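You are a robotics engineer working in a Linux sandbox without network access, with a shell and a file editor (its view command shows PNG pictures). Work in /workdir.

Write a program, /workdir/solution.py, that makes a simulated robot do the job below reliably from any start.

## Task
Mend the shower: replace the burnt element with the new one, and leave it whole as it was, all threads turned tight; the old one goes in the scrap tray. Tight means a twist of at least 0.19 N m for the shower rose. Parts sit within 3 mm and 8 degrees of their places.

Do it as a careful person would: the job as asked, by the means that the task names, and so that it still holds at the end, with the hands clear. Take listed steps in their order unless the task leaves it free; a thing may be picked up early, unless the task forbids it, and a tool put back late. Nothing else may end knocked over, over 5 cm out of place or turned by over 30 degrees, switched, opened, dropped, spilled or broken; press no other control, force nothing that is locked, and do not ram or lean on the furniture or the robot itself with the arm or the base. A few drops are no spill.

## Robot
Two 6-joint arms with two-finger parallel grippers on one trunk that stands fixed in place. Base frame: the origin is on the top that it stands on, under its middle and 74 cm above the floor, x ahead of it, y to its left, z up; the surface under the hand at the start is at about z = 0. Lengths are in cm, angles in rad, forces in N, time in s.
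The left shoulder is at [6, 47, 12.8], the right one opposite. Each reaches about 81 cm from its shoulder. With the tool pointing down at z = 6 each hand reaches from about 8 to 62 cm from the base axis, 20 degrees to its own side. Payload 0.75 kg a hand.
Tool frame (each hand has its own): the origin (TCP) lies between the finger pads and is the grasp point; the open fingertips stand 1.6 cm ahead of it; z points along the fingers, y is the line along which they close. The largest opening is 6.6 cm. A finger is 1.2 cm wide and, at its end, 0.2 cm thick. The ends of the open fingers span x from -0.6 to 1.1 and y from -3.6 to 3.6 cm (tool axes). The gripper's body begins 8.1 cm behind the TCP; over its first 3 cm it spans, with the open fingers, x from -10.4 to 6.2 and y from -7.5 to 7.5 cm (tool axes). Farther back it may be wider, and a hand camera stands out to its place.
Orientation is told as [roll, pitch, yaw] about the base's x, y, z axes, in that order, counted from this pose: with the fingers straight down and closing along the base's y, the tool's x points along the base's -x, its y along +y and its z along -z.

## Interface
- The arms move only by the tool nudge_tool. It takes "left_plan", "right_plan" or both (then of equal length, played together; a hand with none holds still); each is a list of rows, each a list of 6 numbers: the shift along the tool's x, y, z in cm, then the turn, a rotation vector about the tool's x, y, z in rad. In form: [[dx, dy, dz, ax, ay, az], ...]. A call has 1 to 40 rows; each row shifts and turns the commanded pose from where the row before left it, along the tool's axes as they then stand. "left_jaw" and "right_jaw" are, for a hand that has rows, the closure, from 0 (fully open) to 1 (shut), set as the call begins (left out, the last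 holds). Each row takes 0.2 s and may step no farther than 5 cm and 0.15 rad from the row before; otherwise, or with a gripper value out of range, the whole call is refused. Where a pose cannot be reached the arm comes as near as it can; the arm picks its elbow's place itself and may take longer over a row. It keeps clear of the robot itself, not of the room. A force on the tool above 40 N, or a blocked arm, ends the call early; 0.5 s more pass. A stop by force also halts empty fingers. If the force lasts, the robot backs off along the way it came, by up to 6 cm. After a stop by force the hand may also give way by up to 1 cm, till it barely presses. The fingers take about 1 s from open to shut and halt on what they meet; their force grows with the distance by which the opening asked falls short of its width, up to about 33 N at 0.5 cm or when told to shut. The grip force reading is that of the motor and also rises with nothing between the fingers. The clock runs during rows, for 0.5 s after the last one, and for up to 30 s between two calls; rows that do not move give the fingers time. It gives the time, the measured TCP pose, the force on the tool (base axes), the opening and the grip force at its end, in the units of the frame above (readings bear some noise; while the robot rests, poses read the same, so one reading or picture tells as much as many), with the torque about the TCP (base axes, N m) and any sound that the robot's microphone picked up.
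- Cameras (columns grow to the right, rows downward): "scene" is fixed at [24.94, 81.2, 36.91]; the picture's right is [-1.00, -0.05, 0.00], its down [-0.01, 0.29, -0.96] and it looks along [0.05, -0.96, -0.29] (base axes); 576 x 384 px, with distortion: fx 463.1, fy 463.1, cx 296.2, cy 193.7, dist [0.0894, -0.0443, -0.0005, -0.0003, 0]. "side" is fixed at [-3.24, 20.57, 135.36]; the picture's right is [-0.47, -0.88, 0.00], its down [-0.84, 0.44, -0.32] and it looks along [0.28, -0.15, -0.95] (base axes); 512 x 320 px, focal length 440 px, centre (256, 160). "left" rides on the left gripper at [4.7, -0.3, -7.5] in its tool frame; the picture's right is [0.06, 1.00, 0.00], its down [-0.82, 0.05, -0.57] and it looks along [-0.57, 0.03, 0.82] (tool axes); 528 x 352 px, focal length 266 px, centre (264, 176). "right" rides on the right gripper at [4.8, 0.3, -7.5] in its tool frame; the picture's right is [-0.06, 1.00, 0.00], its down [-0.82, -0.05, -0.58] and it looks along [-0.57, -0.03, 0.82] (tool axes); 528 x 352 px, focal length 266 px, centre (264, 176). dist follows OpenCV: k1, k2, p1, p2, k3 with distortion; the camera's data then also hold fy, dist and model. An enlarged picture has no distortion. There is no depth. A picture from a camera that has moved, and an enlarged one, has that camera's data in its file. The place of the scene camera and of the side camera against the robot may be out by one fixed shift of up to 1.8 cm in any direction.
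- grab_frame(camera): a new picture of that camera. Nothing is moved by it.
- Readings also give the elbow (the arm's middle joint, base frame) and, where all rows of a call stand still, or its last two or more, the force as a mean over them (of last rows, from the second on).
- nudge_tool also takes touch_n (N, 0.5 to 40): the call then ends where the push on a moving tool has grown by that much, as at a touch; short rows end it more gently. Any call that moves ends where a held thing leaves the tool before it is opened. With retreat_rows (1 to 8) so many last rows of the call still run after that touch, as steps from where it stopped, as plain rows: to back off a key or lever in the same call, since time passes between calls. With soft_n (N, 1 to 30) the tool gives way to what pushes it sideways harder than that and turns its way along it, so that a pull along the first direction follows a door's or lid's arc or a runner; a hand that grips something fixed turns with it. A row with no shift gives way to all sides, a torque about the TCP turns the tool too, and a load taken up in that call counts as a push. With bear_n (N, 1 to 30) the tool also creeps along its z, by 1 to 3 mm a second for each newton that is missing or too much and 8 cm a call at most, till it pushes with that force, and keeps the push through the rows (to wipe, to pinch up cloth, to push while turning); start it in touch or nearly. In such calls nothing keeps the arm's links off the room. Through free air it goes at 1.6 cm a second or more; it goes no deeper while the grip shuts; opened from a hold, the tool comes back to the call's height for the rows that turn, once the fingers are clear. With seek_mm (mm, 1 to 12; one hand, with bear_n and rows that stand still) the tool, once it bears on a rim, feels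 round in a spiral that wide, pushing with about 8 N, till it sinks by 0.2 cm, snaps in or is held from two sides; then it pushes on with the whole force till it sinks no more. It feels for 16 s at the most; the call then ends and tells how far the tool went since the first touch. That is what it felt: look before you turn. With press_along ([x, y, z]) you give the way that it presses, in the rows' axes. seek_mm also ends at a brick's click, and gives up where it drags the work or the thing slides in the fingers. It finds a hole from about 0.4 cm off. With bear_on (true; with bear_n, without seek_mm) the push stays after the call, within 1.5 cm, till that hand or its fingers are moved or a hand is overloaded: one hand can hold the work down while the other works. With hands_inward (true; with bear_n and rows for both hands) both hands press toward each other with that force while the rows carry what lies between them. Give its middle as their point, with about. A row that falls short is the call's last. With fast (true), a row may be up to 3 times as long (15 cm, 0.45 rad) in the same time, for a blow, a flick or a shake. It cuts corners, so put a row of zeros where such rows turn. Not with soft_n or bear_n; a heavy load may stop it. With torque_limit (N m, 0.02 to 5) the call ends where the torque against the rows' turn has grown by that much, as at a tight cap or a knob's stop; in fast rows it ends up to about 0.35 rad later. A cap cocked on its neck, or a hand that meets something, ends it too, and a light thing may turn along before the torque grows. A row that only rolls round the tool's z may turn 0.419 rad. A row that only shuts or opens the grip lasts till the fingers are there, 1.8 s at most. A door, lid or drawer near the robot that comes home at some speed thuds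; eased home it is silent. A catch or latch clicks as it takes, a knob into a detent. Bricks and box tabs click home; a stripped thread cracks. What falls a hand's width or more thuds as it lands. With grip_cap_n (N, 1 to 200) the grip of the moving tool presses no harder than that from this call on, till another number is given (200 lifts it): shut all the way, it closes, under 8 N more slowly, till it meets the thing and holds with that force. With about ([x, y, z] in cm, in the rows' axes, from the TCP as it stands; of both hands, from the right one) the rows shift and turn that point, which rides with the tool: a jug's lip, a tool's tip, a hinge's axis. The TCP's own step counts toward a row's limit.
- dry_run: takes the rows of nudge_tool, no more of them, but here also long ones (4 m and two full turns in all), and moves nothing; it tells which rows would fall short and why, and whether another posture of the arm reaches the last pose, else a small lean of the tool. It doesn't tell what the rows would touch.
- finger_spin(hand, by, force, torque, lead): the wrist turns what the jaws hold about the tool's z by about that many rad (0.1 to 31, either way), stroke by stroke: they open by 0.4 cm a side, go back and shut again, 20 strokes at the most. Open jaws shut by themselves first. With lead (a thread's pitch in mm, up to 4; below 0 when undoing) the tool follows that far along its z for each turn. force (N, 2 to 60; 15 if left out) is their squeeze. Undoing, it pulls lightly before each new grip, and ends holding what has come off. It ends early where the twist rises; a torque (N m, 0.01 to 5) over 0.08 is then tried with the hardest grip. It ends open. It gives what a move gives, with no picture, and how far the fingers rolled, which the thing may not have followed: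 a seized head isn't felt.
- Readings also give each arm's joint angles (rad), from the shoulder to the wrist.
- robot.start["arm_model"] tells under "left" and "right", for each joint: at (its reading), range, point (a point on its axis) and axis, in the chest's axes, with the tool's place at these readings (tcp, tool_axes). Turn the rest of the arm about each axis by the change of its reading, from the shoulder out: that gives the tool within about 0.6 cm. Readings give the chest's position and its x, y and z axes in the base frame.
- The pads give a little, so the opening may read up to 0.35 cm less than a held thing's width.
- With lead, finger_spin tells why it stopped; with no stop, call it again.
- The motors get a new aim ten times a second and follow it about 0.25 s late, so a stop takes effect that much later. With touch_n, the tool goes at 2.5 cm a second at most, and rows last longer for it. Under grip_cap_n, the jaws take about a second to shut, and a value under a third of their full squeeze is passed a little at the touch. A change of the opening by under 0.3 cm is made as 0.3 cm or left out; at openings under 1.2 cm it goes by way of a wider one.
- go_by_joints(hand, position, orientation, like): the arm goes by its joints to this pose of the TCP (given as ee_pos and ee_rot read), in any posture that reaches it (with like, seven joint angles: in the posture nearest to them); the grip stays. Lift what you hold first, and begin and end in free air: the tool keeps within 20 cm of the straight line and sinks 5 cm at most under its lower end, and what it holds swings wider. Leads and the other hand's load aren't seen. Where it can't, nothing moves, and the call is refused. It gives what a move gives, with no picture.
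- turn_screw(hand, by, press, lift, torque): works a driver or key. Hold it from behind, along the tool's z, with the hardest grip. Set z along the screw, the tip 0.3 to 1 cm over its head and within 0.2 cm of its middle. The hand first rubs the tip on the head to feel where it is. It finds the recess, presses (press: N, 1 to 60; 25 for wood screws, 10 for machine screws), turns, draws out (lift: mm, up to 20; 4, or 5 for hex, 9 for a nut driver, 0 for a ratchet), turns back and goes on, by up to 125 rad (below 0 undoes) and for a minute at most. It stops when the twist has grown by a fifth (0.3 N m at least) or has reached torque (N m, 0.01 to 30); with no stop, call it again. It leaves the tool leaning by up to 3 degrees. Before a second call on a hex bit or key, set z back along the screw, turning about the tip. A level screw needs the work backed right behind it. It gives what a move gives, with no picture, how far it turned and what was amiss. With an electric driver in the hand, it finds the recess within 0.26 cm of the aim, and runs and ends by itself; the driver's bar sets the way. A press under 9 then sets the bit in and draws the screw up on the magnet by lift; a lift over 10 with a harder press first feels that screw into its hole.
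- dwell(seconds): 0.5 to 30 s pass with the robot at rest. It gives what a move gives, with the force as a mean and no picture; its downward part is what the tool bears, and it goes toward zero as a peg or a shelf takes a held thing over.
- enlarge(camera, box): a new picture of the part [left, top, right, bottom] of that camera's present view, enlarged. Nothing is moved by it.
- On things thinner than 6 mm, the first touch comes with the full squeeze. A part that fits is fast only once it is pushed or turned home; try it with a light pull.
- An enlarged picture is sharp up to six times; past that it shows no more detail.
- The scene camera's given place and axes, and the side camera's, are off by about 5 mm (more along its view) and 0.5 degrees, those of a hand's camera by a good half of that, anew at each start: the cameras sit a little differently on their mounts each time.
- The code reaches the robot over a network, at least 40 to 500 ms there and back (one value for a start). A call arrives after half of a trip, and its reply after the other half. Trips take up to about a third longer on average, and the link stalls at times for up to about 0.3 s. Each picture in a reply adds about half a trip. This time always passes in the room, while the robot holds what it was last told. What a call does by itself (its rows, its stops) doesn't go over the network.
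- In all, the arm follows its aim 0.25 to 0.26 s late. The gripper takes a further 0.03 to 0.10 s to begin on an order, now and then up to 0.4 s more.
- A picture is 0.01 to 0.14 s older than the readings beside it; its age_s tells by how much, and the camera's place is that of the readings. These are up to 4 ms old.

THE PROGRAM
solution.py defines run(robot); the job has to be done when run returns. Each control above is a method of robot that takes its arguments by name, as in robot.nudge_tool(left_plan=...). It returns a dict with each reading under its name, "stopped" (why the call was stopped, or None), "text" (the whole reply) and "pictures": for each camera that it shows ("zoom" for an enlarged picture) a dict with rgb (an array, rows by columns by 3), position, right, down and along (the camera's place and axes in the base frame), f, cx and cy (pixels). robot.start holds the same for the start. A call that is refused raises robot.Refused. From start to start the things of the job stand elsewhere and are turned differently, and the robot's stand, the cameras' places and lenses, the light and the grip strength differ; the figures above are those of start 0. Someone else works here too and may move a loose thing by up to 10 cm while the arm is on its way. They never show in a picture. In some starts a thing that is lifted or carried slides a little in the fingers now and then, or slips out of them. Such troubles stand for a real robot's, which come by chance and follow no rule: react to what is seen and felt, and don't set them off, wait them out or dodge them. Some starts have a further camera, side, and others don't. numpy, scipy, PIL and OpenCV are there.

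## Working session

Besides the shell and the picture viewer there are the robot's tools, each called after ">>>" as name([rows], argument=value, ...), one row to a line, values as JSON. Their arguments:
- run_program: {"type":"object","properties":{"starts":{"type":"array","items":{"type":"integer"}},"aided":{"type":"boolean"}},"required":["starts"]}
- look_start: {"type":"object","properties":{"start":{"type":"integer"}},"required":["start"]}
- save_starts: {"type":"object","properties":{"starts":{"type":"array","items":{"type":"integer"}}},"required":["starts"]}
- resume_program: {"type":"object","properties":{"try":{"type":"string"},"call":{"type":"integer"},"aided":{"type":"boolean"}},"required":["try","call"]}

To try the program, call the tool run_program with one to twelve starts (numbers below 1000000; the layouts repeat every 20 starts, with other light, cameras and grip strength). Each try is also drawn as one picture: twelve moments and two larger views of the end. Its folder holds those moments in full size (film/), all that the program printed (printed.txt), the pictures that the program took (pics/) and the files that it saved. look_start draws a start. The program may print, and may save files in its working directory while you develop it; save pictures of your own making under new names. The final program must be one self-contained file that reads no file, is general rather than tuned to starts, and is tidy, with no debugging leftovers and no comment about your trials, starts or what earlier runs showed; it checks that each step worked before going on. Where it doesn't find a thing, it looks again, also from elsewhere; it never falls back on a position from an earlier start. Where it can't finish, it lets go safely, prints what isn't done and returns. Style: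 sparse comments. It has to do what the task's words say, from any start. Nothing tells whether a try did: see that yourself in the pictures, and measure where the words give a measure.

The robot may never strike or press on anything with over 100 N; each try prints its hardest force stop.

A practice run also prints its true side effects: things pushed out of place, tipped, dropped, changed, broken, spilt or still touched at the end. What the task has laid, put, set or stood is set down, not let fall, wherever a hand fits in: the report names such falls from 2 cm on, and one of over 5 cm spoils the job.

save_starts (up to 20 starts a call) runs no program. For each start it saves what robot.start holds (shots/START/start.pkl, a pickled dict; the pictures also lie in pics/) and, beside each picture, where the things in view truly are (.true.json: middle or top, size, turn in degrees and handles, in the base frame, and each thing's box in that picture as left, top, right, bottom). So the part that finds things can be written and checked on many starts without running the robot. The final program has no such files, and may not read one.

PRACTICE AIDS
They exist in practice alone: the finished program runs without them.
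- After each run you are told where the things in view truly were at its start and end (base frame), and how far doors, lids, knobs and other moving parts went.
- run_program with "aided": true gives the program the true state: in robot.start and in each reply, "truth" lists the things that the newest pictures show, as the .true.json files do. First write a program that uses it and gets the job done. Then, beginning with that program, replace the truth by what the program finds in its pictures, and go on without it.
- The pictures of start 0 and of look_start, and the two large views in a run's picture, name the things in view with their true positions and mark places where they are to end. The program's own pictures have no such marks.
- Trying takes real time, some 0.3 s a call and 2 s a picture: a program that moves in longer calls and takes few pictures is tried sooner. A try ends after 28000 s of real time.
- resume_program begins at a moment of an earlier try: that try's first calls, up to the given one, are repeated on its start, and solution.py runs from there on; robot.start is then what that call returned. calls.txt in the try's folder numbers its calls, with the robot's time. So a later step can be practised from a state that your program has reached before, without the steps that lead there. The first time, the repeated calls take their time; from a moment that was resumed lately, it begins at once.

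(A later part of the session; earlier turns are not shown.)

View /workdir/pics/m.png

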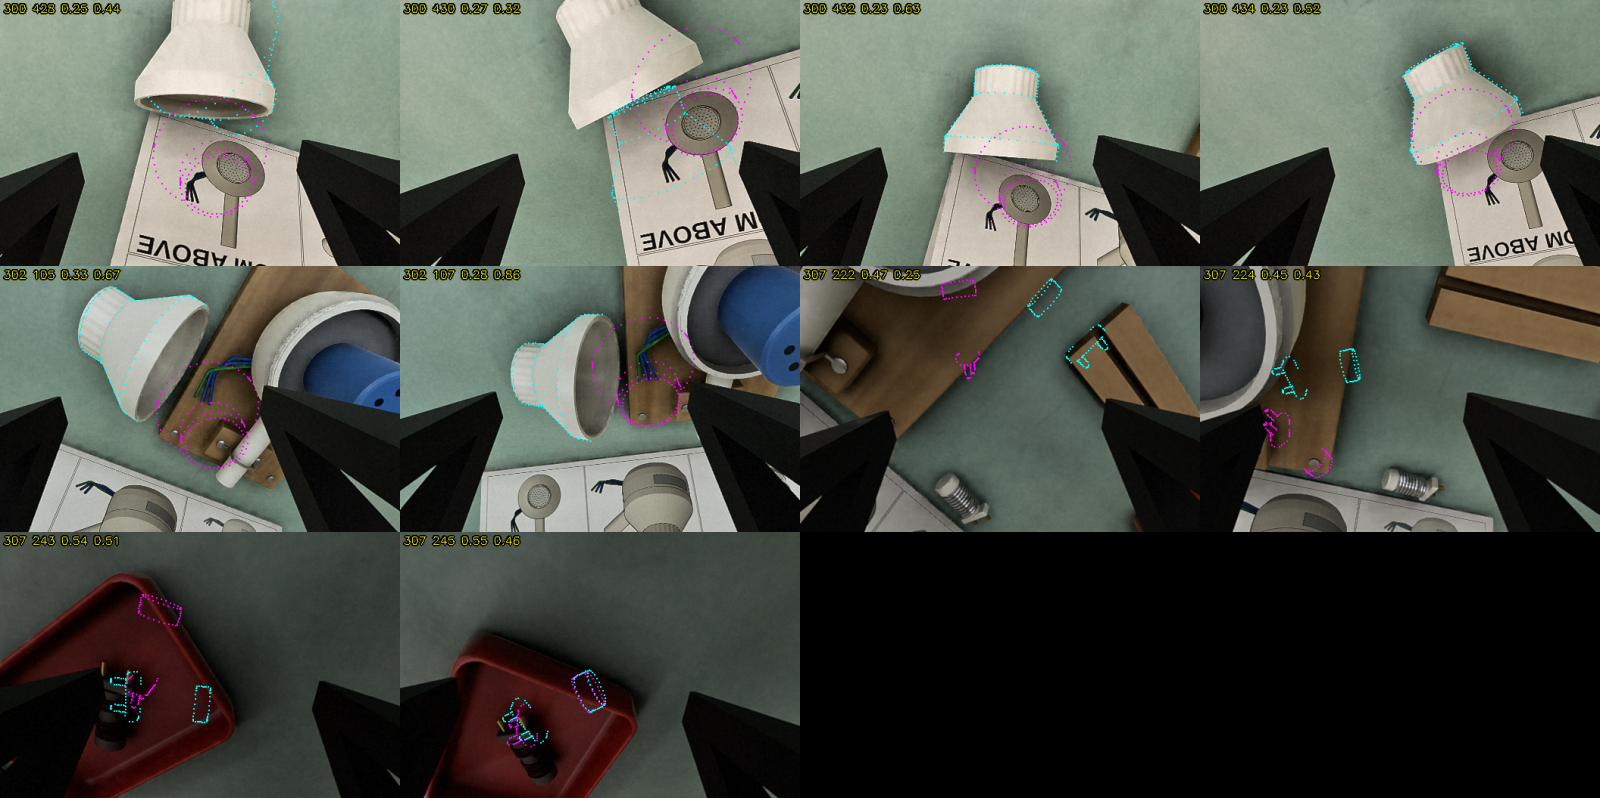

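```bash
cd /workdir; wc -l src/*.py; cat build.sh; cat res.sh; cat src/a_geom.py src/b_view.py
```

```text
  119 src/a_geom.py
  272 src/b_view.py
  138 src/c_shapes.py
   71 src/d_chain.py
   77 src/d_room.py
  322 src/e_arm.py
   84 src/f_things.py
  248 src/g_bench.py
  566 src/h_job.py
 1897 total
#!/bin/sh
# dev build: ./build.sh [dev/x6.py]
cd /workdir; cat src/*.py dev/logwrap.py dev/hooks.py ${1:-dev/x6.py} > solution.py; python -m py_compile solution.py
#!/bin/sh
# resume build: ./res.sh RUN N [dev/x8.py]
cd /workdir; (cat src/*.py dev/logwrap.py dev/hooks.py; echo "RUN,N='$1',$2"; cat ${3:-dev/x8.py}) > solution.py; python -m py_compile solution.py
"""Mends an electric shower: swaps its burnt element for the new one.

Lengths are in cm. Poses are 4x4 matrices. The hand cameras find every part by
fitting its known outline to the picture.
"""
import contextlib
import itertools
import re

import cv2
import numpy as np
from scipy import ndimage
from scipy.optimize import least_squares
from scipy.spatial import cKDTree
from scipy.spatial.transform import Rotation

X, Y, Z = np.eye(3)
TOOL_DOWN = np.diag([-1.0, 1.0, -1.0])


class Trouble(Exception):
    """A step did not work."""


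class Blocked(Trouble):
    """An arm does not get to a pose."""


class Lost(Trouble):
    """A thing is not in the hand, or not where it was."""

    def __init__(self, thing):
        super().__init__(f'lost the {thing.name}')
        self.thing = thing


# ---------------------------------------------------------------- geometry

def rot(vector):
    return cv2.Rodrigues(np.asarray(vector, float).reshape(3))[0]


def rotvec(matrix):
    return Rotation.from_matrix(matrix[:3, :3]).as_rotvec()


def frame(place=(0, 0, 0), axes=np.eye(3)):
    T = np.eye(4)
    T[:3, :3], T[:3, 3] = axes, place
    return T


def inv(T):
    return frame(-T[:3, :3].T @ T[:3, 3], T[:3, :3].T)


def apply(T, points):
    return np.asarray(points, float) @ T[:3, :3].T + T[:3, 3]


def twist(x):
    return frame(x[:3], rot(x[3:6]))


def untwist(T):
    return np.r_[T[:3, 3], rotvec(T)]


def nearest_rotation(matrix):
    u, _, v = np.linalg.svd(matrix)
    return u @ v


def offset(a, b):
    """Shift and turn, in the base's axes, from pose a to pose b."""
    return np.r_[b[:3, 3] - a[:3, 3], rotvec(b[:3, :3] @ a[:3, :3].T)]


def moved(T, by):
    return frame(T[:3, 3] + by[:3], rot(by[3:]) @ T[:3, :3])


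def shifted(T, by):
    return frame(T[:3, 3] + by, T[:3, :3])


def unit(v):
    return v / np.maximum(np.linalg.norm(v, axis=-1, keepdims=True), 1e-9)


def length(v):
    return float(np.linalg.norm(v))


def wrap(angle, period=2 * np.pi):
    return (angle + period / 2) % period - period / 2


def heading(v):
    return float(np.arctan2(v[1], v[0]))


def level(angle):
    return np.array([np.cos(angle), np.sin(angle), 0.0])


def angle_between(a, b):
    return float(np.arccos(np.clip(unit(a) @ unit(b), -1, 1)))


def turn_onto(a, b):
    """The smallest rotation that takes direction a to direction b."""
    return rot(unit(np.cross(a, b)) * angle_between(a, b))


def tool_axes(azimuth, lean=0.0, roll=0.0):
    """Fingers down, their tips swung by lean toward azimuth, then rolled."""
    return rot(Z * azimuth) @ rot(-Y * lean) @ TOOL_DOWN @ rot(Z * roll)


# ---------------------------------------------------------------- pictures

def camera_pose(picture):
    axes = np.array([picture[k] for k in ('right', 'down', 'along')]).T
    return frame(picture['position'], nearest_rotation(axes))


class View:
    """A picture and the pose of its camera (x right, y down, z along)."""

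    def __init__(self, picture, pose=None, table_tint=0.0):
        self.rgb, self.table_tint = np.asarray(picture['rgb']), table_tint
        self.height, self.width = self.rgb.shape[:2]
        self.f = picture['f']
        self.centre = np.array([picture['cx'], picture['cy']]) - 0.5
        self.dist = picture.get('dist')
        self.pose = camera_pose(picture) if pose is None else pose
        self.hidden = np.zeros((self.height, self.width), bool)
        self.log = np.log(cv2.GaussianBlur(self.rgb.astype(np.float32), (0, 0), 0.8) + 15)
        self._slopes = self._responses = None

    def project(self, points):
        p = apply(inv(self.pose), points)
        xy = p[..., :2] / np.maximum(p[..., 2:], 0.1)
        if self.dist is not None:
            r2 = np.minimum((xy ** 2).sum(-1, keepdims=True), 1)
            xy = xy * (1 + self.dist[0] * r2 + self.dist[1] * r2 ** 2)
        return self.centre + self.f * xy

    def rays(self, pixels):
        xy = (np.asarray(pixels, float) - self.centre) / self.f
        if self.dist is not None:
            r2 = (xy ** 2).sum(-1, keepdims=True)
            xy = xy / (1 + self.dist[0] * r2 + self.dist[1] * r2 ** 2)
        return unit(np.concatenate([xy, np.ones_like(xy[..., :1])], -1)) @ self.pose[:3, :3].T

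    def on_plane(self, pixels, z):
        rays, eye = self.rays(pixels), self.pose[:3, 3]
        return eye + rays * (z - eye[2]) / np.minimum(rays[..., 2:], -0.02)

    def scale_at(self, point):
        """Pixels per cm at that point."""
        return self.f / max(apply(inv(self.pose), point)[2], 1.0)

    def shows(self, pixels, margin=2):
        u, v = np.rint(pixels[..., 0]).astype(int), np.rint(pixels[..., 1]).astype(int)
        inside = (u >= margin) & (u < self.width - margin) & (v >= margin) & (v < self.height - margin)
        return inside & ~self.hidden[np.clip(v, 0, self.height - 1), np.clip(u, 0, self.width - 1)]

    def sample(self, image, pixels):
        grid = np.asarray(pixels, np.float32).reshape(-1, pixels.shape[-2], 2)
        out = cv2.remap(image, grid, None, cv2.INTER_LINEAR, borderMode=cv2.BORDER_REPLICATE)
        return out.reshape(pixels.shape[:-1] + image.shape[2:])

    def slopes(self):
        """Picture gradients of brightness and of two colour contrasts."""
        if self._slopes is None:
            r, g, b = cv2.split(self.log)
            soft = [cv2.GaussianBlur(c, (0, 0), 1.0) for c in (2 * (r - g), 1.2 * (r + g - 2 * b))]
            image = cv2.merge([(r + g + b) / 3] + soft)
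            self._slopes = [cv2.Sobel(image, cv2.CV_32F, dx, 1 - dx, scale=0.125) for dx in (1, 0)]
        return self._slopes

    def responses(self):
        """Half-size, widened maps of edge strength: 16 signed directions, then 8 unsigned."""
        if self._responses is None:
            gx, gy = self.slopes()
            maps = [None] * 24
            for k in range(8):
                nx, ny, _ = level(k * np.pi / 8).astype(np.float32)
                across, along = gx * nx + gy * ny, gy * nx - gx * ny
                strength = np.sqrt((across ** 2).sum(-1)) - 0.9 * np.sqrt((along ** 2).sum(-1))
                strength = np.maximum(strength, 0) * ~self.hidden
                strength /= strength + 0.02
                for index, keep in ((k, across[..., 0] > 0), (k + 8, across[..., 0] < 0), (k + 16, True)):
                    wide = cv2.dilate(strength * keep, np.ones((5, 5), np.uint8))
                    maps[index] = cv2.GaussianBlur(wide, (0, 0), 1.5)[::2, ::2]
            self._responses = maps
        return self._responses

    def tint(self):
        """How much redder and bluer than the table each pixel is."""
        r, g, b = cv2.split(cv2.GaussianBlur(self.log, (0, 0), 1.0))
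        return cv2.merge([r - g, b - g]) - self.table_tint

    def bare(self):
        """The pixels that show the bare table: smooth patches of its tint, and their shaded rims."""
        steep, tint = np.sqrt(sum(g ** 2 for g in self.slopes()).sum(-1)), self.tint()
        patches, count = ndimage.label((steep < 0.025) & ~self.hidden)
        sizes = np.bincount(patches.ravel(), minlength=count + 1)
        means = [np.bincount(patches.ravel(), tint[..., k].ravel()) / np.maximum(sizes, 1) for k in (0, 1)]
        table = (np.hypot(*means) < 0.09) & (sizes > 60) & (np.arange(count + 1) > 0)
        apart = np.linalg.norm(tint, axis=-1)
        return ndimage.binary_dilation(table[patches] & (apart < 0.2), iterations=9,
                                       mask=(apart < 0.11) & (steep < 0.07) & ~self.hidden)

    def hide(self, points, grow=0):
        """Marks the convex outline of these points as covered."""
        mask = np.zeros(self.hidden.shape, np.uint8)
        hull = cv2.convexHull(np.clip(self.project(points), -9000, 9000).astype(np.int32))
        cv2.fillConvexPoly(mask, hull, 1)
        if grow:
            cv2.polylines(mask, [hull], True, 1, 2 * int(grow) + 1)
        self.hidden |= mask > 0


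# ---------------------------------------------------------------- outline fitting
# An edge is an array of rows: point, tangent, direction toward its brighter side (or zeros).

def segment(a, b, count, bright=(0, 0, 0)):
    a, b = np.array(a, float), np.array(b, float)
    points = a + (np.arange(count)[:, None] + 0.5) / count * (b - a)
    return np.hstack([points, np.tile(np.r_[unit(b - a), bright], (count, 1))])


def ring(radius, z, count, bright=0, centre=(0, 0)):
    """bright is +1 where the outside is the brighter, -1 for the inside."""
    a = np.arange(count) * 2 * np.pi / count
    out = np.c_[np.cos(a), np.sin(a), 0 * a]
    return np.hstack([out * radius + [*centre, z], np.cross(Z, out), out * bright])


def flanks(eye, low, high, count, bright=0, centre=(0, 0)):
    """The two outline edges of a cone from (radius, z) low to high, as seen from eye."""
    (r0, z0), (r1, z1) = low, high
    middle = np.array([*centre, 0.0])
    eye = eye - middle
    cosine = (r0 + (r1 - r0) / (z1 - z0) * (eye[2] - z0)) / max(length(eye[:2]), 1e-6)
    if abs(cosine) > 0.97:
        return np.zeros((0, 9))
    sides = [level(heading(eye) + s * np.arccos(cosine)) for s in (1, -1)]
    return np.vstack([segment(middle + d * r0 + Z * z0, middle + d * r1 + Z * z1, count, d * bright)
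                      for d in sides])


def box_edges(eye, low, high, spacing, rounding=0.0, bright=0):
    """The edges of a box that face the eye; of a rounded box, only its outline."""
    edges, ends = [np.zeros((0, 9))], np.array([np.add(low, rounding), np.subtract(high, rounding)])
    facing = np.array([eye < ends[0], eye > ends[1]])
    for k in range(3):
        i, j = (k + 1) % 3, (k + 2) % 3
        for si, sj in ((0, 0), (0, 1), (1, 0), (1, 1)):
            faces = int(facing[si, i]) + int(facing[sj, j])
            if faces == 1 or (faces == 2 and not rounding):
                a, b = ends.copy()
                a[i], a[j] = b[i], b[j] = ends[si, i], ends[sj, j]
                out = unit(np.cross(b - a, eye - a))
                out *= np.sign(out @ (a - ends.mean(0)))
                a, b = a + 0.04 * (b - a) + rounding * out, b - 0.04 * (b - a) + rounding * out
                edges.append(segment(a, b, max(2, int(length(b - a) / spacing)), out * bright))
    return np.vstack(edges)


def in_lathe(points, profile, centre=(0, 0)):
    """Whether points lie inside a solid of revolution given by (radius, z) pairs."""
    radii, heights = np.array(profile).T
    radius = np.hypot(points[..., 0] - centre[0], points[..., 1] - centre[1])
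    return radius < np.interp(points[..., 2], heights, radii, left=0, right=0)


def in_box(points, low, high):
    return np.all((points > low) & (points < high), -1)


def unhidden(edges, eye, solid, reach):
    steps = 0.12 + reach * np.linspace(0, 1, 48) ** 1.5
    path = edges[:, None, :3] + unit(eye - edges[:, :3])[:, None] * steps[:, None]
    return edges[~solid(path).any(1)]


def outline(view, model, pose):
    """The model's visible edges with their pixels, normals and expected contrast signs."""
    edges = model(apply(inv(pose), view.pose[:3, 3]))
    pixels = view.project(apply(pose, edges[:, :3]))
    along = view.project(apply(pose, edges[:, :3] + 0.01 * edges[:, 3:6])) - pixels
    normals = unit(along[:, ::-1] * [1, -1])
    toward = view.project(apply(pose, edges[:, :3] + 0.01 * edges[:, 6:9])) - pixels
    return edges, pixels, normals, np.sign((toward * normals).sum(1))


def contrast(view, pixels, normals, signs):
    """Edge strength across the normals; pixels has one row of places for each edge point."""
    gx, gy = (view.sample(g, pixels) for g in view.slopes())
    nx, ny = normals[:, 0, None, None], normals[:, 1, None, None]
    across, along = gx * nx + gy * ny, gy * nx - gx * ny
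    strength = np.linalg.norm(across, axis=-1) - 0.7 * np.linalg.norm(along, axis=-1)
    wrong = across[..., 0] * signs[:, None] < 0
    return np.where(wrong | ~view.shows(pixels), 0, np.maximum(strength, 0))


def match_edges(view, model, pose, reach):
    """Looks for each visible edge point within reach pixels across the edge."""
    edges, pixels, normals, signs = outline(view, model, pose)
    seen = view.shows(pixels, 3)
    edges, pixels, normals, signs = edges[seen], pixels[seen], normals[seen], signs[seen]
    if not len(edges):
        return edges, pixels, normals, np.zeros(0)
    steps = np.arange(-reach - 1, reach + 1.01, 0.5)
    c = contrast(view, pixels[:, None] + normals[:, None] * steps[:, None], normals, signs)
    before, here, after = c[:, :-2], c[:, 1:-1], c[:, 2:]
    merit = here / (here + 0.04) * np.exp(-0.5 * (steps[1:-1] / reach) ** 2)
    merit[(here < before) | (here < after)] = 0
    rows, best = np.arange(len(c)), merit.argmax(1)
    b, h, a = before[rows, best], here[rows, best], after[rows, best]
    offset = steps[1:-1][best] + 0.25 * np.clip((a - b) / np.maximum(2 * h - a - b, 1e-6), -1, 1)
    weights = np.where((merit[rows, best] > 0) & (h > 0.008), h / (h + 0.02), 0)
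    return edges, pixels + normals * offset[:, None], normals, weights


class Fit:
    """A fitted pose, the share of its outline that the picture bears out, and how well it is fixed."""

    def __init__(self, pose, support=0.0, count=0, information=None):
        self.pose, self.support, self.count, self.information = pose, support, count, information


def fit_outline(view, model, pose, spread, reaches=(8, 5, 3, 2), prior=None):
    """Refines a pose on the picture's edges; spread is how far it may be from prior, in its own axes."""
    prior = pose if prior is None else prior
    spread = np.asarray(spread, float)
    for reach in reaches:
        edges, found, normals, weights = match_edges(view, model, pose, reach)
        if np.count_nonzero(weights) < 10:
            return Fit(pose)
        for _ in range(4):
            def misses(x):
                return ((view.project(apply(pose @ twist(x), edges[:, :3])) - found) * normals).sum(1)
            miss = misses(np.zeros(6))
            slope = np.array([misses(step) - miss for step in np.eye(6) * 1e-4]).T * 1e4
            w = 0.5 * weights / (1 + (miss / (0.35 * reach)) ** 2) ** 2
            normal = slope.T @ (slope * w[:, None]) + np.diag(spread ** -2)
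            pull = slope.T @ (w * miss) + untwist(inv(prior) @ pose) / spread ** 2
            pose = pose @ twist(-np.linalg.solve(normal, pull))
    edges, found, normals, weights = match_edges(view, model, pose, 2)
    if len(edges) < 10:
        return Fit(pose)
    miss = ((view.project(apply(pose, edges[:, :3])) - found) * normals).sum(1)
    return Fit(pose, float(np.mean((weights > 0.4) & (abs(miss) < 1.3))), len(edges), normal)


def search_outline(view, model, poses, reach, keep=3):
    """Slides each pose across the picture by up to reach cm; gives the best placings."""
    maps, results = view.responses(), []
    height, width = maps[0].shape
    for pose in poses:
        _, pixels, normals, signs = outline(view, model, pose)
        if len(pixels) < 10:
            continue
        span = int(min(reach * view.scale_at(pose[:3, 3]) / 2, 90)) + 1
        facing = normals * np.where(signs == 0, 1, signs)[:, None]
        kinds = np.rint(np.arctan2(facing[:, 1], facing[:, 0]) * 8 / np.pi).astype(int) % 16
        kinds = np.where(signs == 0, 16 + kinds % 8, kinds)
        score = np.zeros((2 * span + 1, 2 * span + 1), np.float32)
        corners = np.rint(np.clip(pixels, -9000, 9000) / 2).astype(int) - span
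        for (u, v), kind in zip(corners, kinds):
            u0, u1 = max(u, 0), min(u + 2 * span + 1, width)
            v0, v1 = max(v, 0), min(v + 2 * span + 1, height)
            if u0 < u1 and v0 < v1:
                score[v0 - v:v1 - v, u0 - u:u1 - u] += maps[kind][v0:v1, u0:u1]
        move = 2.0 * (np.array(np.unravel_index(score.argmax(), score.shape))[::-1] - span)
        eye, spot = view.pose[:3, 3], view.project(pose[:3, 3])
        swing = turn_onto(view.rays(spot), view.rays(spot + move))
        results.append((score.max() / len(pixels), frame(eye + swing @ (pose[:3, 3] - eye), pose[:3, :3])))
    return [pose for _, pose in sorted(results, key=lambda r: -r[0])[:keep]]


def locate(view, model, poses, reach, spread, keep=4, prior=None):
    """The best fit of the model within reach of any of these poses."""
    guesses = search_outline(view, model, poses, reach, keep) + (poses if len(poses) == 1 else [])
    fits = [fit_outline(view, model, pose, spread, (12, 8, 5, 3, 2), prior) for pose in guesses]
    return max(fits, key=lambda fit: fit.support * fit.count ** 0.2, default=Fit(np.eye(4)))
```

```bash
cd /workdir; cat src/c_shapes.py src/d_chain.py src/d_room.py
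```

```text
# ---------------------------------------------------------------- the fingers (tool frame)

def finger_corners(opening, side):
    """Upper and lower corner of the tip, and far points on the lower and the outer edge."""
    corners = np.array([[0.6, 0, 1.6], [0.6, 0.17, 1.6], [-0.384, 0, 1.6],
                        [-1.879, 0.416, -2.5], [1.132, 1.474, -1.2]])
    return (corners + Y * opening / 2) * [1, side, 1]


def fingers_model(opening):
    def edges(eye):
        parts = []
        for side in (1, -1):
            top, outer, low, low_far, outer_far = finger_corners(opening, side)
            parts += [segment(0.88 * top + 0.12 * low, 0.88 * low + 0.12 * top, 12, -side * Y),
                      segment(0.96 * low + 0.04 * low_far, low_far, 24, -side * Y),
                      segment(0.95 * outer + 0.05 * outer_far, outer_far, 24, X + 0.3 * Z)]
        return np.vstack(parts)
    return edges


def hide_fingers(view, tool, opening):
    for side in (1, -1):
        top, outer, low, low_far, outer_far = finger_corners(opening, side)
        wedge = [top, outer, low, low + 1.5 * (low_far - low), outer + 2.2 * (outer_far - outer)]
        root = [(x, side * (opening / 2 + y), -4.6) for x in (-2.55, 2.7) for y in (1.0, 8)]
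        for points in (wedge, root):
            view.hide(apply(tool, points), grow=2 + view.f / 200)


# ---------------------------------------------------------------- the shower (frame: under its axis, x along the pipe)

BOARD = np.array([[-6.17, -7.44, 0.31], [13.38, 7.44, 2.03]])
PIPE = frame((0, 0, 5.13), rot(Y * np.pi / 2))
PIPE_RADIUS, PIPE_END = 1.08, 13.5
BODY = [(3.5, 1.8), (4.97, 4.5), (4.97, 7.4)]
SEAT = 7.5
ROSE, ROSE_FACE = [(5.04, 0.0), (5.04, 1.49), (2.74, 5.17), (2.74, 7.2)], (2.38, 7.37)
NECK_OUTER, NECK_INNER, NECK_TOP, FLOOR = 4.59, 4.21, 8.68, 7.6
PEDESTAL, PEDESTAL_TOP = 1.78, 8.78
HOLE_RADIUS, PIN_SPACING, PIN_RADIUS, PIN_LENGTH = 0.24, 0.75, 0.18, 0.89
FOOT = np.array([[-0.55, -1.29, 0.0], [0.55, 1.29, 0.61]])
CORE = [(0.65, 0.5), (0.65, 0.95), (0.9, 1.0), (0.9, 3.65), (0.97, 3.7), (0.97, 4.47)]
TRAY, TRAY_FLOOR = np.array([[-5.0, -6.5, 0.0], [5.0, 6.5, 3.0]]), 0.4
CUP = [(2.1, 0.0), (2.1, 6.29), (1.91, 6.41)]


def placed(edges, pose):
    R = pose[:3, :3].T
    return np.hstack([apply(pose, edges[:, :3]), edges[:, 3:6] @ R, edges[:, 6:] @ R])


def slim(profile, by=0.04):
    return [(r - by, min(z, profile[-1][1] - by)) for r, z in profile]


class Shape:
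    """edges(eye) gives the candidate edges, inside(points) tells what hides them."""

    def __init__(self, edges, inside, size):
        self.edges, self.inside, self.size = edges, inside, size

    def __call__(self, eye):
        return unhidden(self.edges(eye), eye, self.inside, self.size)

    def at(self, pose):
        back = inv(pose)
        return Shape(lambda eye: placed(self.edges(apply(back, eye)), pose),
                     lambda points: self.inside(apply(back, points)), self.size)

    def blank(self):
        """The shape as a mere cover, with no edges of its own."""
        return Shape(lambda eye: np.zeros((0, 9)), self.inside, self.size)

    def __add__(self, other):
        return Shape(lambda eye: np.vstack([self.edges(eye), other.edges(eye)]),
                     lambda points: self.inside(points) | other.inside(points), max(self.size, other.size))


def base_edges(eye):
    return np.vstack([box_edges(eye, *BOARD, 1.0),
                      placed(flanks(apply(inv(PIPE), eye), (PIPE_RADIUS, 5.5), (PIPE_RADIUS, PIPE_END), 10, -1), PIPE),
                      flanks(eye, (5.01, 4.5), (5.01, 7.2), 5, -1)])


def in_base(points):
    pipe = [(PIPE_RADIUS - 0.05, 0), (PIPE_RADIUS - 0.05, PIPE_END)]
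    return (in_box(points, BOARD[0] + 0.05, BOARD[1] - 0.05) | in_lathe(points, BODY)
            | in_lathe(apply(inv(PIPE), points), pipe))


def rose_edges(eye):
    skirt, shoulder, neck, top = ROSE
    return np.vstack([ring(*shoulder, 48), ring(*neck, 24), ring(*top, 32), ring(*ROSE_FACE, 40, 1),
                      flanks(eye, skirt, shoulder, 4, -1), flanks(eye, shoulder, neck, 10, -1),
                      flanks(eye, (neck[0], neck[1] + 0.2), (top[0], top[1] - 0.3), 6)])


def socket_edges(eye):
    holes = [ring(HOLE_RADIUS, PEDESTAL_TOP, 12, 1, (0, side * PIN_SPACING)) for side in (1, -1)]
    return np.vstack([ring(NECK_OUTER, NECK_TOP, 48, -1), ring(NECK_INNER, NECK_TOP, 72, 1),
                      ring(PEDESTAL, NECK_TOP, 24, -1), ring(PEDESTAL, FLOOR, 16, 1)] + holes)


def in_socket(points):
    radius, z = np.hypot(points[..., 0], points[..., 1]), points[..., 2]
    wall = (radius > NECK_INNER + 0.04) & (radius < NECK_OUTER - 0.04) & (z < NECK_TOP - 0.04)
    return (z > 7) & (wall | (radius < PEDESTAL - 0.04) & (z < NECK_TOP - 0.04))


def cup_edges(eye):
    foot, shoulder, top = CUP
    return np.vstack([ring(*foot, 48), ring(*shoulder, 40), ring(*top, 40), flanks(eye, foot, shoulder, 20)])


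def element_edges(eye):
    low, high = CORE[-2:]
    edges = [box_edges(eye, *FOOT, 0.17, 0.12), flanks(eye, (low[0], low[1] + 0.1), (high[0], high[1] - 0.1), 6),
             ring(*low, 24), ring(high[0] - 0.03, high[1], 24)]
    for pin in ((0, PIN_SPACING), (0, -PIN_SPACING)):
        edges += [flanks(eye, (PIN_RADIUS, 0.15 - PIN_LENGTH), (PIN_RADIUS, -0.08), 6, 0, pin),
                  ring(0.1, -PIN_LENGTH, 6, 0, pin)]
    return np.vstack(edges)


def in_element(points):
    pin = [(PIN_RADIUS - 0.03, 0.08 - PIN_LENGTH), (PIN_RADIUS - 0.03, 0)]
    return (in_box(points, FOOT[0] + 0.08, FOOT[1] - 0.08) | in_lathe(points, slim(CORE))
            | in_lathe(points, pin, (0, PIN_SPACING)) | in_lathe(points, pin, (0, -PIN_SPACING)))


BASE_SHAPE = Shape(base_edges, in_base, 14) + Shape(socket_edges, in_socket, 10)
ROSE_SHAPE = Shape(rose_edges, lambda points: in_lathe(points, slim(ROSE)), 12)
CUP_SHAPE = Shape(cup_edges, lambda points: in_lathe(points, slim(CUP)), 8)
ELEMENT_SHAPE = Shape(element_edges, in_element, 4)
TRAY_SHAPE = Shape(lambda eye: box_edges(eye, *TRAY, 0.4, 0.2), lambda points: in_box(points, 0, 0), 1)


# ---------------------------------------------------------------- kinematics

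def angle_about(axis, a, b):
    """The turn about axis that takes a toward b."""
    return float(np.arctan2(np.cross(a, b) @ axis, a @ b - (a @ axis) * (b @ axis)))


class Chain:
    """One arm's six joints, from the robot's own description of them."""

    def __init__(self, model, chest):
        self.used = [i for i, axis in enumerate(model['axis']) if any(axis)]
        self.limits = np.array(model['range'])[self.used]
        self.axes = unit(np.array(model['axis'])[self.used])
        self.points = np.array(model['point'])[self.used] + chest
        self.tool = frame(np.array(model['tcp']) + chest, nearest_rotation(np.array(model['tool_axes']).T))
        self.tool, self.axes, self.points = self.links(-np.array(model['at'])[self.used])
        self.shoulder, self.elbow, self.wrist = self.points[[1, 2, 4]]
        self.wrist_in_tool = apply(inv(self.tool), self.wrist)
        self.roll_sense = np.sign(self.axes[5] @ self.tool[:3, 2])

    def links(self, q):
        """The tool's pose and each joint's axis and place."""
        T, axes, points = np.eye(4), [], []
        for axis, point, angle in zip(self.axes, self.points, q):
            axes.append(T[:3, :3] @ axis)
            points.append(apply(T, point))
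            R = rot(axis * angle)
            T = T @ frame(point - R @ point, R)
        return T @ self.tool, np.array(axes), np.array(points)

    def forward(self, q):
        return self.links(q)[0]

    def jacobian(self, q):
        T, axes, points = self.links(q)
        return np.vstack([np.cross(axes, T[:3, 3] - points).T, axes.T])

    def inverse(self, T):
        """Joint angles with the elbow up and the wrist bent down, or None if out of reach."""
        upper, fore = self.elbow - self.shoulder, self.wrist - self.elbow
        reach = apply(T, self.wrist_in_tool) - self.shoulder
        cosine = (reach @ reach - upper @ upper - fore @ fore) / (2 * length(upper) * length(fore))
        if abs(cosine) > 1:
            return None
        a = self.axes
        q = np.zeros(6)
        q[2] = np.arccos(cosine) - angle_about(a[2], upper, fore)
        q[0] = angle_about(a[0], np.cross(a[1], Z), reach)
        q[1] = angle_about(a[1], upper + rot(a[2] * q[2]) @ fore, rot(-a[0] * q[0]) @ reach)
        arm = rot(a[0] * q[0]) @ rot(a[1] * q[1]) @ rot(a[2] * q[2])
        wrist = arm.T @ T[:3, :3] @ self.tool[:3, :3].T
        q[4] = angle_between(a[5], wrist @ a[5])
        q[3] = angle_about(a[3], np.cross(a[4], a[5]), wrist @ a[5])
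        rest = rot(-a[4] * q[4]) @ rot(-a[3] * q[3]) @ wrist
        q[5] = angle_about(a[5], a[4], rest @ a[4])
        return self.refine(T, q, 1)

    def refine(self, T, q, rounds=3):
        """The joint angles near q that give this pose."""
        weights = np.array([1, 1, 1, 20, 20, 20.0])
        for _ in range(rounds):
            J, miss = self.jacobian(q) * weights[:, None], offset(self.forward(q), T) * weights
            q = q + np.linalg.solve(J.T @ J + 0.01 * np.eye(6), J.T @ miss)
        return q

    def margin(self, q):
        """How far the posture is from the joints' stops, a straight elbow and a straight wrist."""
        return min((q - self.limits[:, 0]).min(), (self.limits[:, 1] - q).min(), q[2] - 0.25, q[4] - 0.2)


# ---------------------------------------------------------------- what the hands must keep clear of

def lattice(low, high, spacing):
    axes = [np.linspace(a, b, int((b - a) / spacing) + 2) for a, b in zip(low, high)]
    return np.stack(np.meshgrid(*axes), -1).reshape(-1, len(axes))


HOUSING = np.vstack([lattice((-4, -7.5, -11), (3, 7.5, -8.1), 3), lattice((-10.4, -3, -12), (-4, 3, -8.1), 3),
                     lattice((3, -3, -11), (6.2, 3, -7.5), 3)])
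FINGER = np.array([(x, y, 1.6 - back) for back in (0, 1, 2, 3.5, 5, 6.5, 8)
                   for x in (-0.4 - 0.37 * back, 0.6 + 0.2 * back) for y in (0.1 * back, 0.17 + 0.45 * back)])


def hand_points(opening):
    finger = FINGER + Y * opening / 2
    return np.vstack([HOUSING, finger, finger * [1, -1, 1]])


def post(centre, radius, top):
    def distance(points):
        sides = np.c_[np.linalg.norm(points[:, :2] - centre[:2], axis=1) - radius, points[:, 2] - top]
        return np.linalg.norm(np.maximum(sides, 0), axis=1) + np.minimum(sides.max(1), 0)
    return distance


def slab(pose, low, high):
    def distance(points):
        local = apply(inv(pose), points)
        sides = np.maximum(np.subtract(low, local), local - high)
        return np.linalg.norm(np.maximum(sides, 0), axis=1) + np.minimum(sides.max(1), 0)
    return distance


def cloud(centres, radius):
    tree = cKDTree(centres)
    return lambda points: tree.query(points)[0] - radius


class Room:
    """Named solids, each a function from points to their distances."""

    def __init__(self):
        self.solids = {'table': lambda points: points[:, 2], 'trunk': post(np.zeros(2), 5.5, 45)}

    def distance(self, points, but=()):
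        return min(solid(points).min() for name, solid in self.solids.items() if name not in but)


class TableMap:
    """The cells of the table top that some picture has shown bare."""

    CELL, BOUNDS = 0.4, np.array([[0.0, -52, 0], [64, 48, 5]])
    PLACES = BOUNDS[0] + CELL * np.indices((160, 250, 1))[..., 0].transpose(1, 2, 0)

    def __init__(self):
        self.bare = np.zeros(self.PLACES.shape[:2], bool)

    def note(self, view, bare):
        pixels, local = view.project(self.PLACES), apply(inv(view.pose), self.PLACES)
        steep = np.linalg.norm(local, axis=-1) < 1.8 * view.pose[2, 3]
        self.bare |= steep & (local[..., 2] > 1) & view.shows(pixels) & (view.sample(bare * np.float32(1), pixels) > 0.9)

    def room_around(self, known=(), smallest=1.2):
        """A function that gives the free radius round points, known solids and smaller spots left aside."""
        free, places = self.bare.copy(), self.PLACES.reshape(-1, 3) + Z
        for solid, rim in known:
            free |= (solid(places) < rim).reshape(free.shape)
        free = ndimage.grey_closing(free, round(smallest / self.CELL), mode='nearest')
        radius = ndimage.distance_transform_edt(np.pad(free, 1))[1:-1, 1:-1] * self.CELL
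        return lambda points: ndimage.map_coordinates(radius, (points - self.BOUNDS[0]).T[:2] / self.CELL, order=1)

    def clutter(self, known, height=2.0):
        """A solid for the low things that stand wherever the table was not seen bare."""
        room = self.room_around(known)
        return lambda points: np.hypot(room(points), np.maximum(points[:, 2] - height, 0))
```

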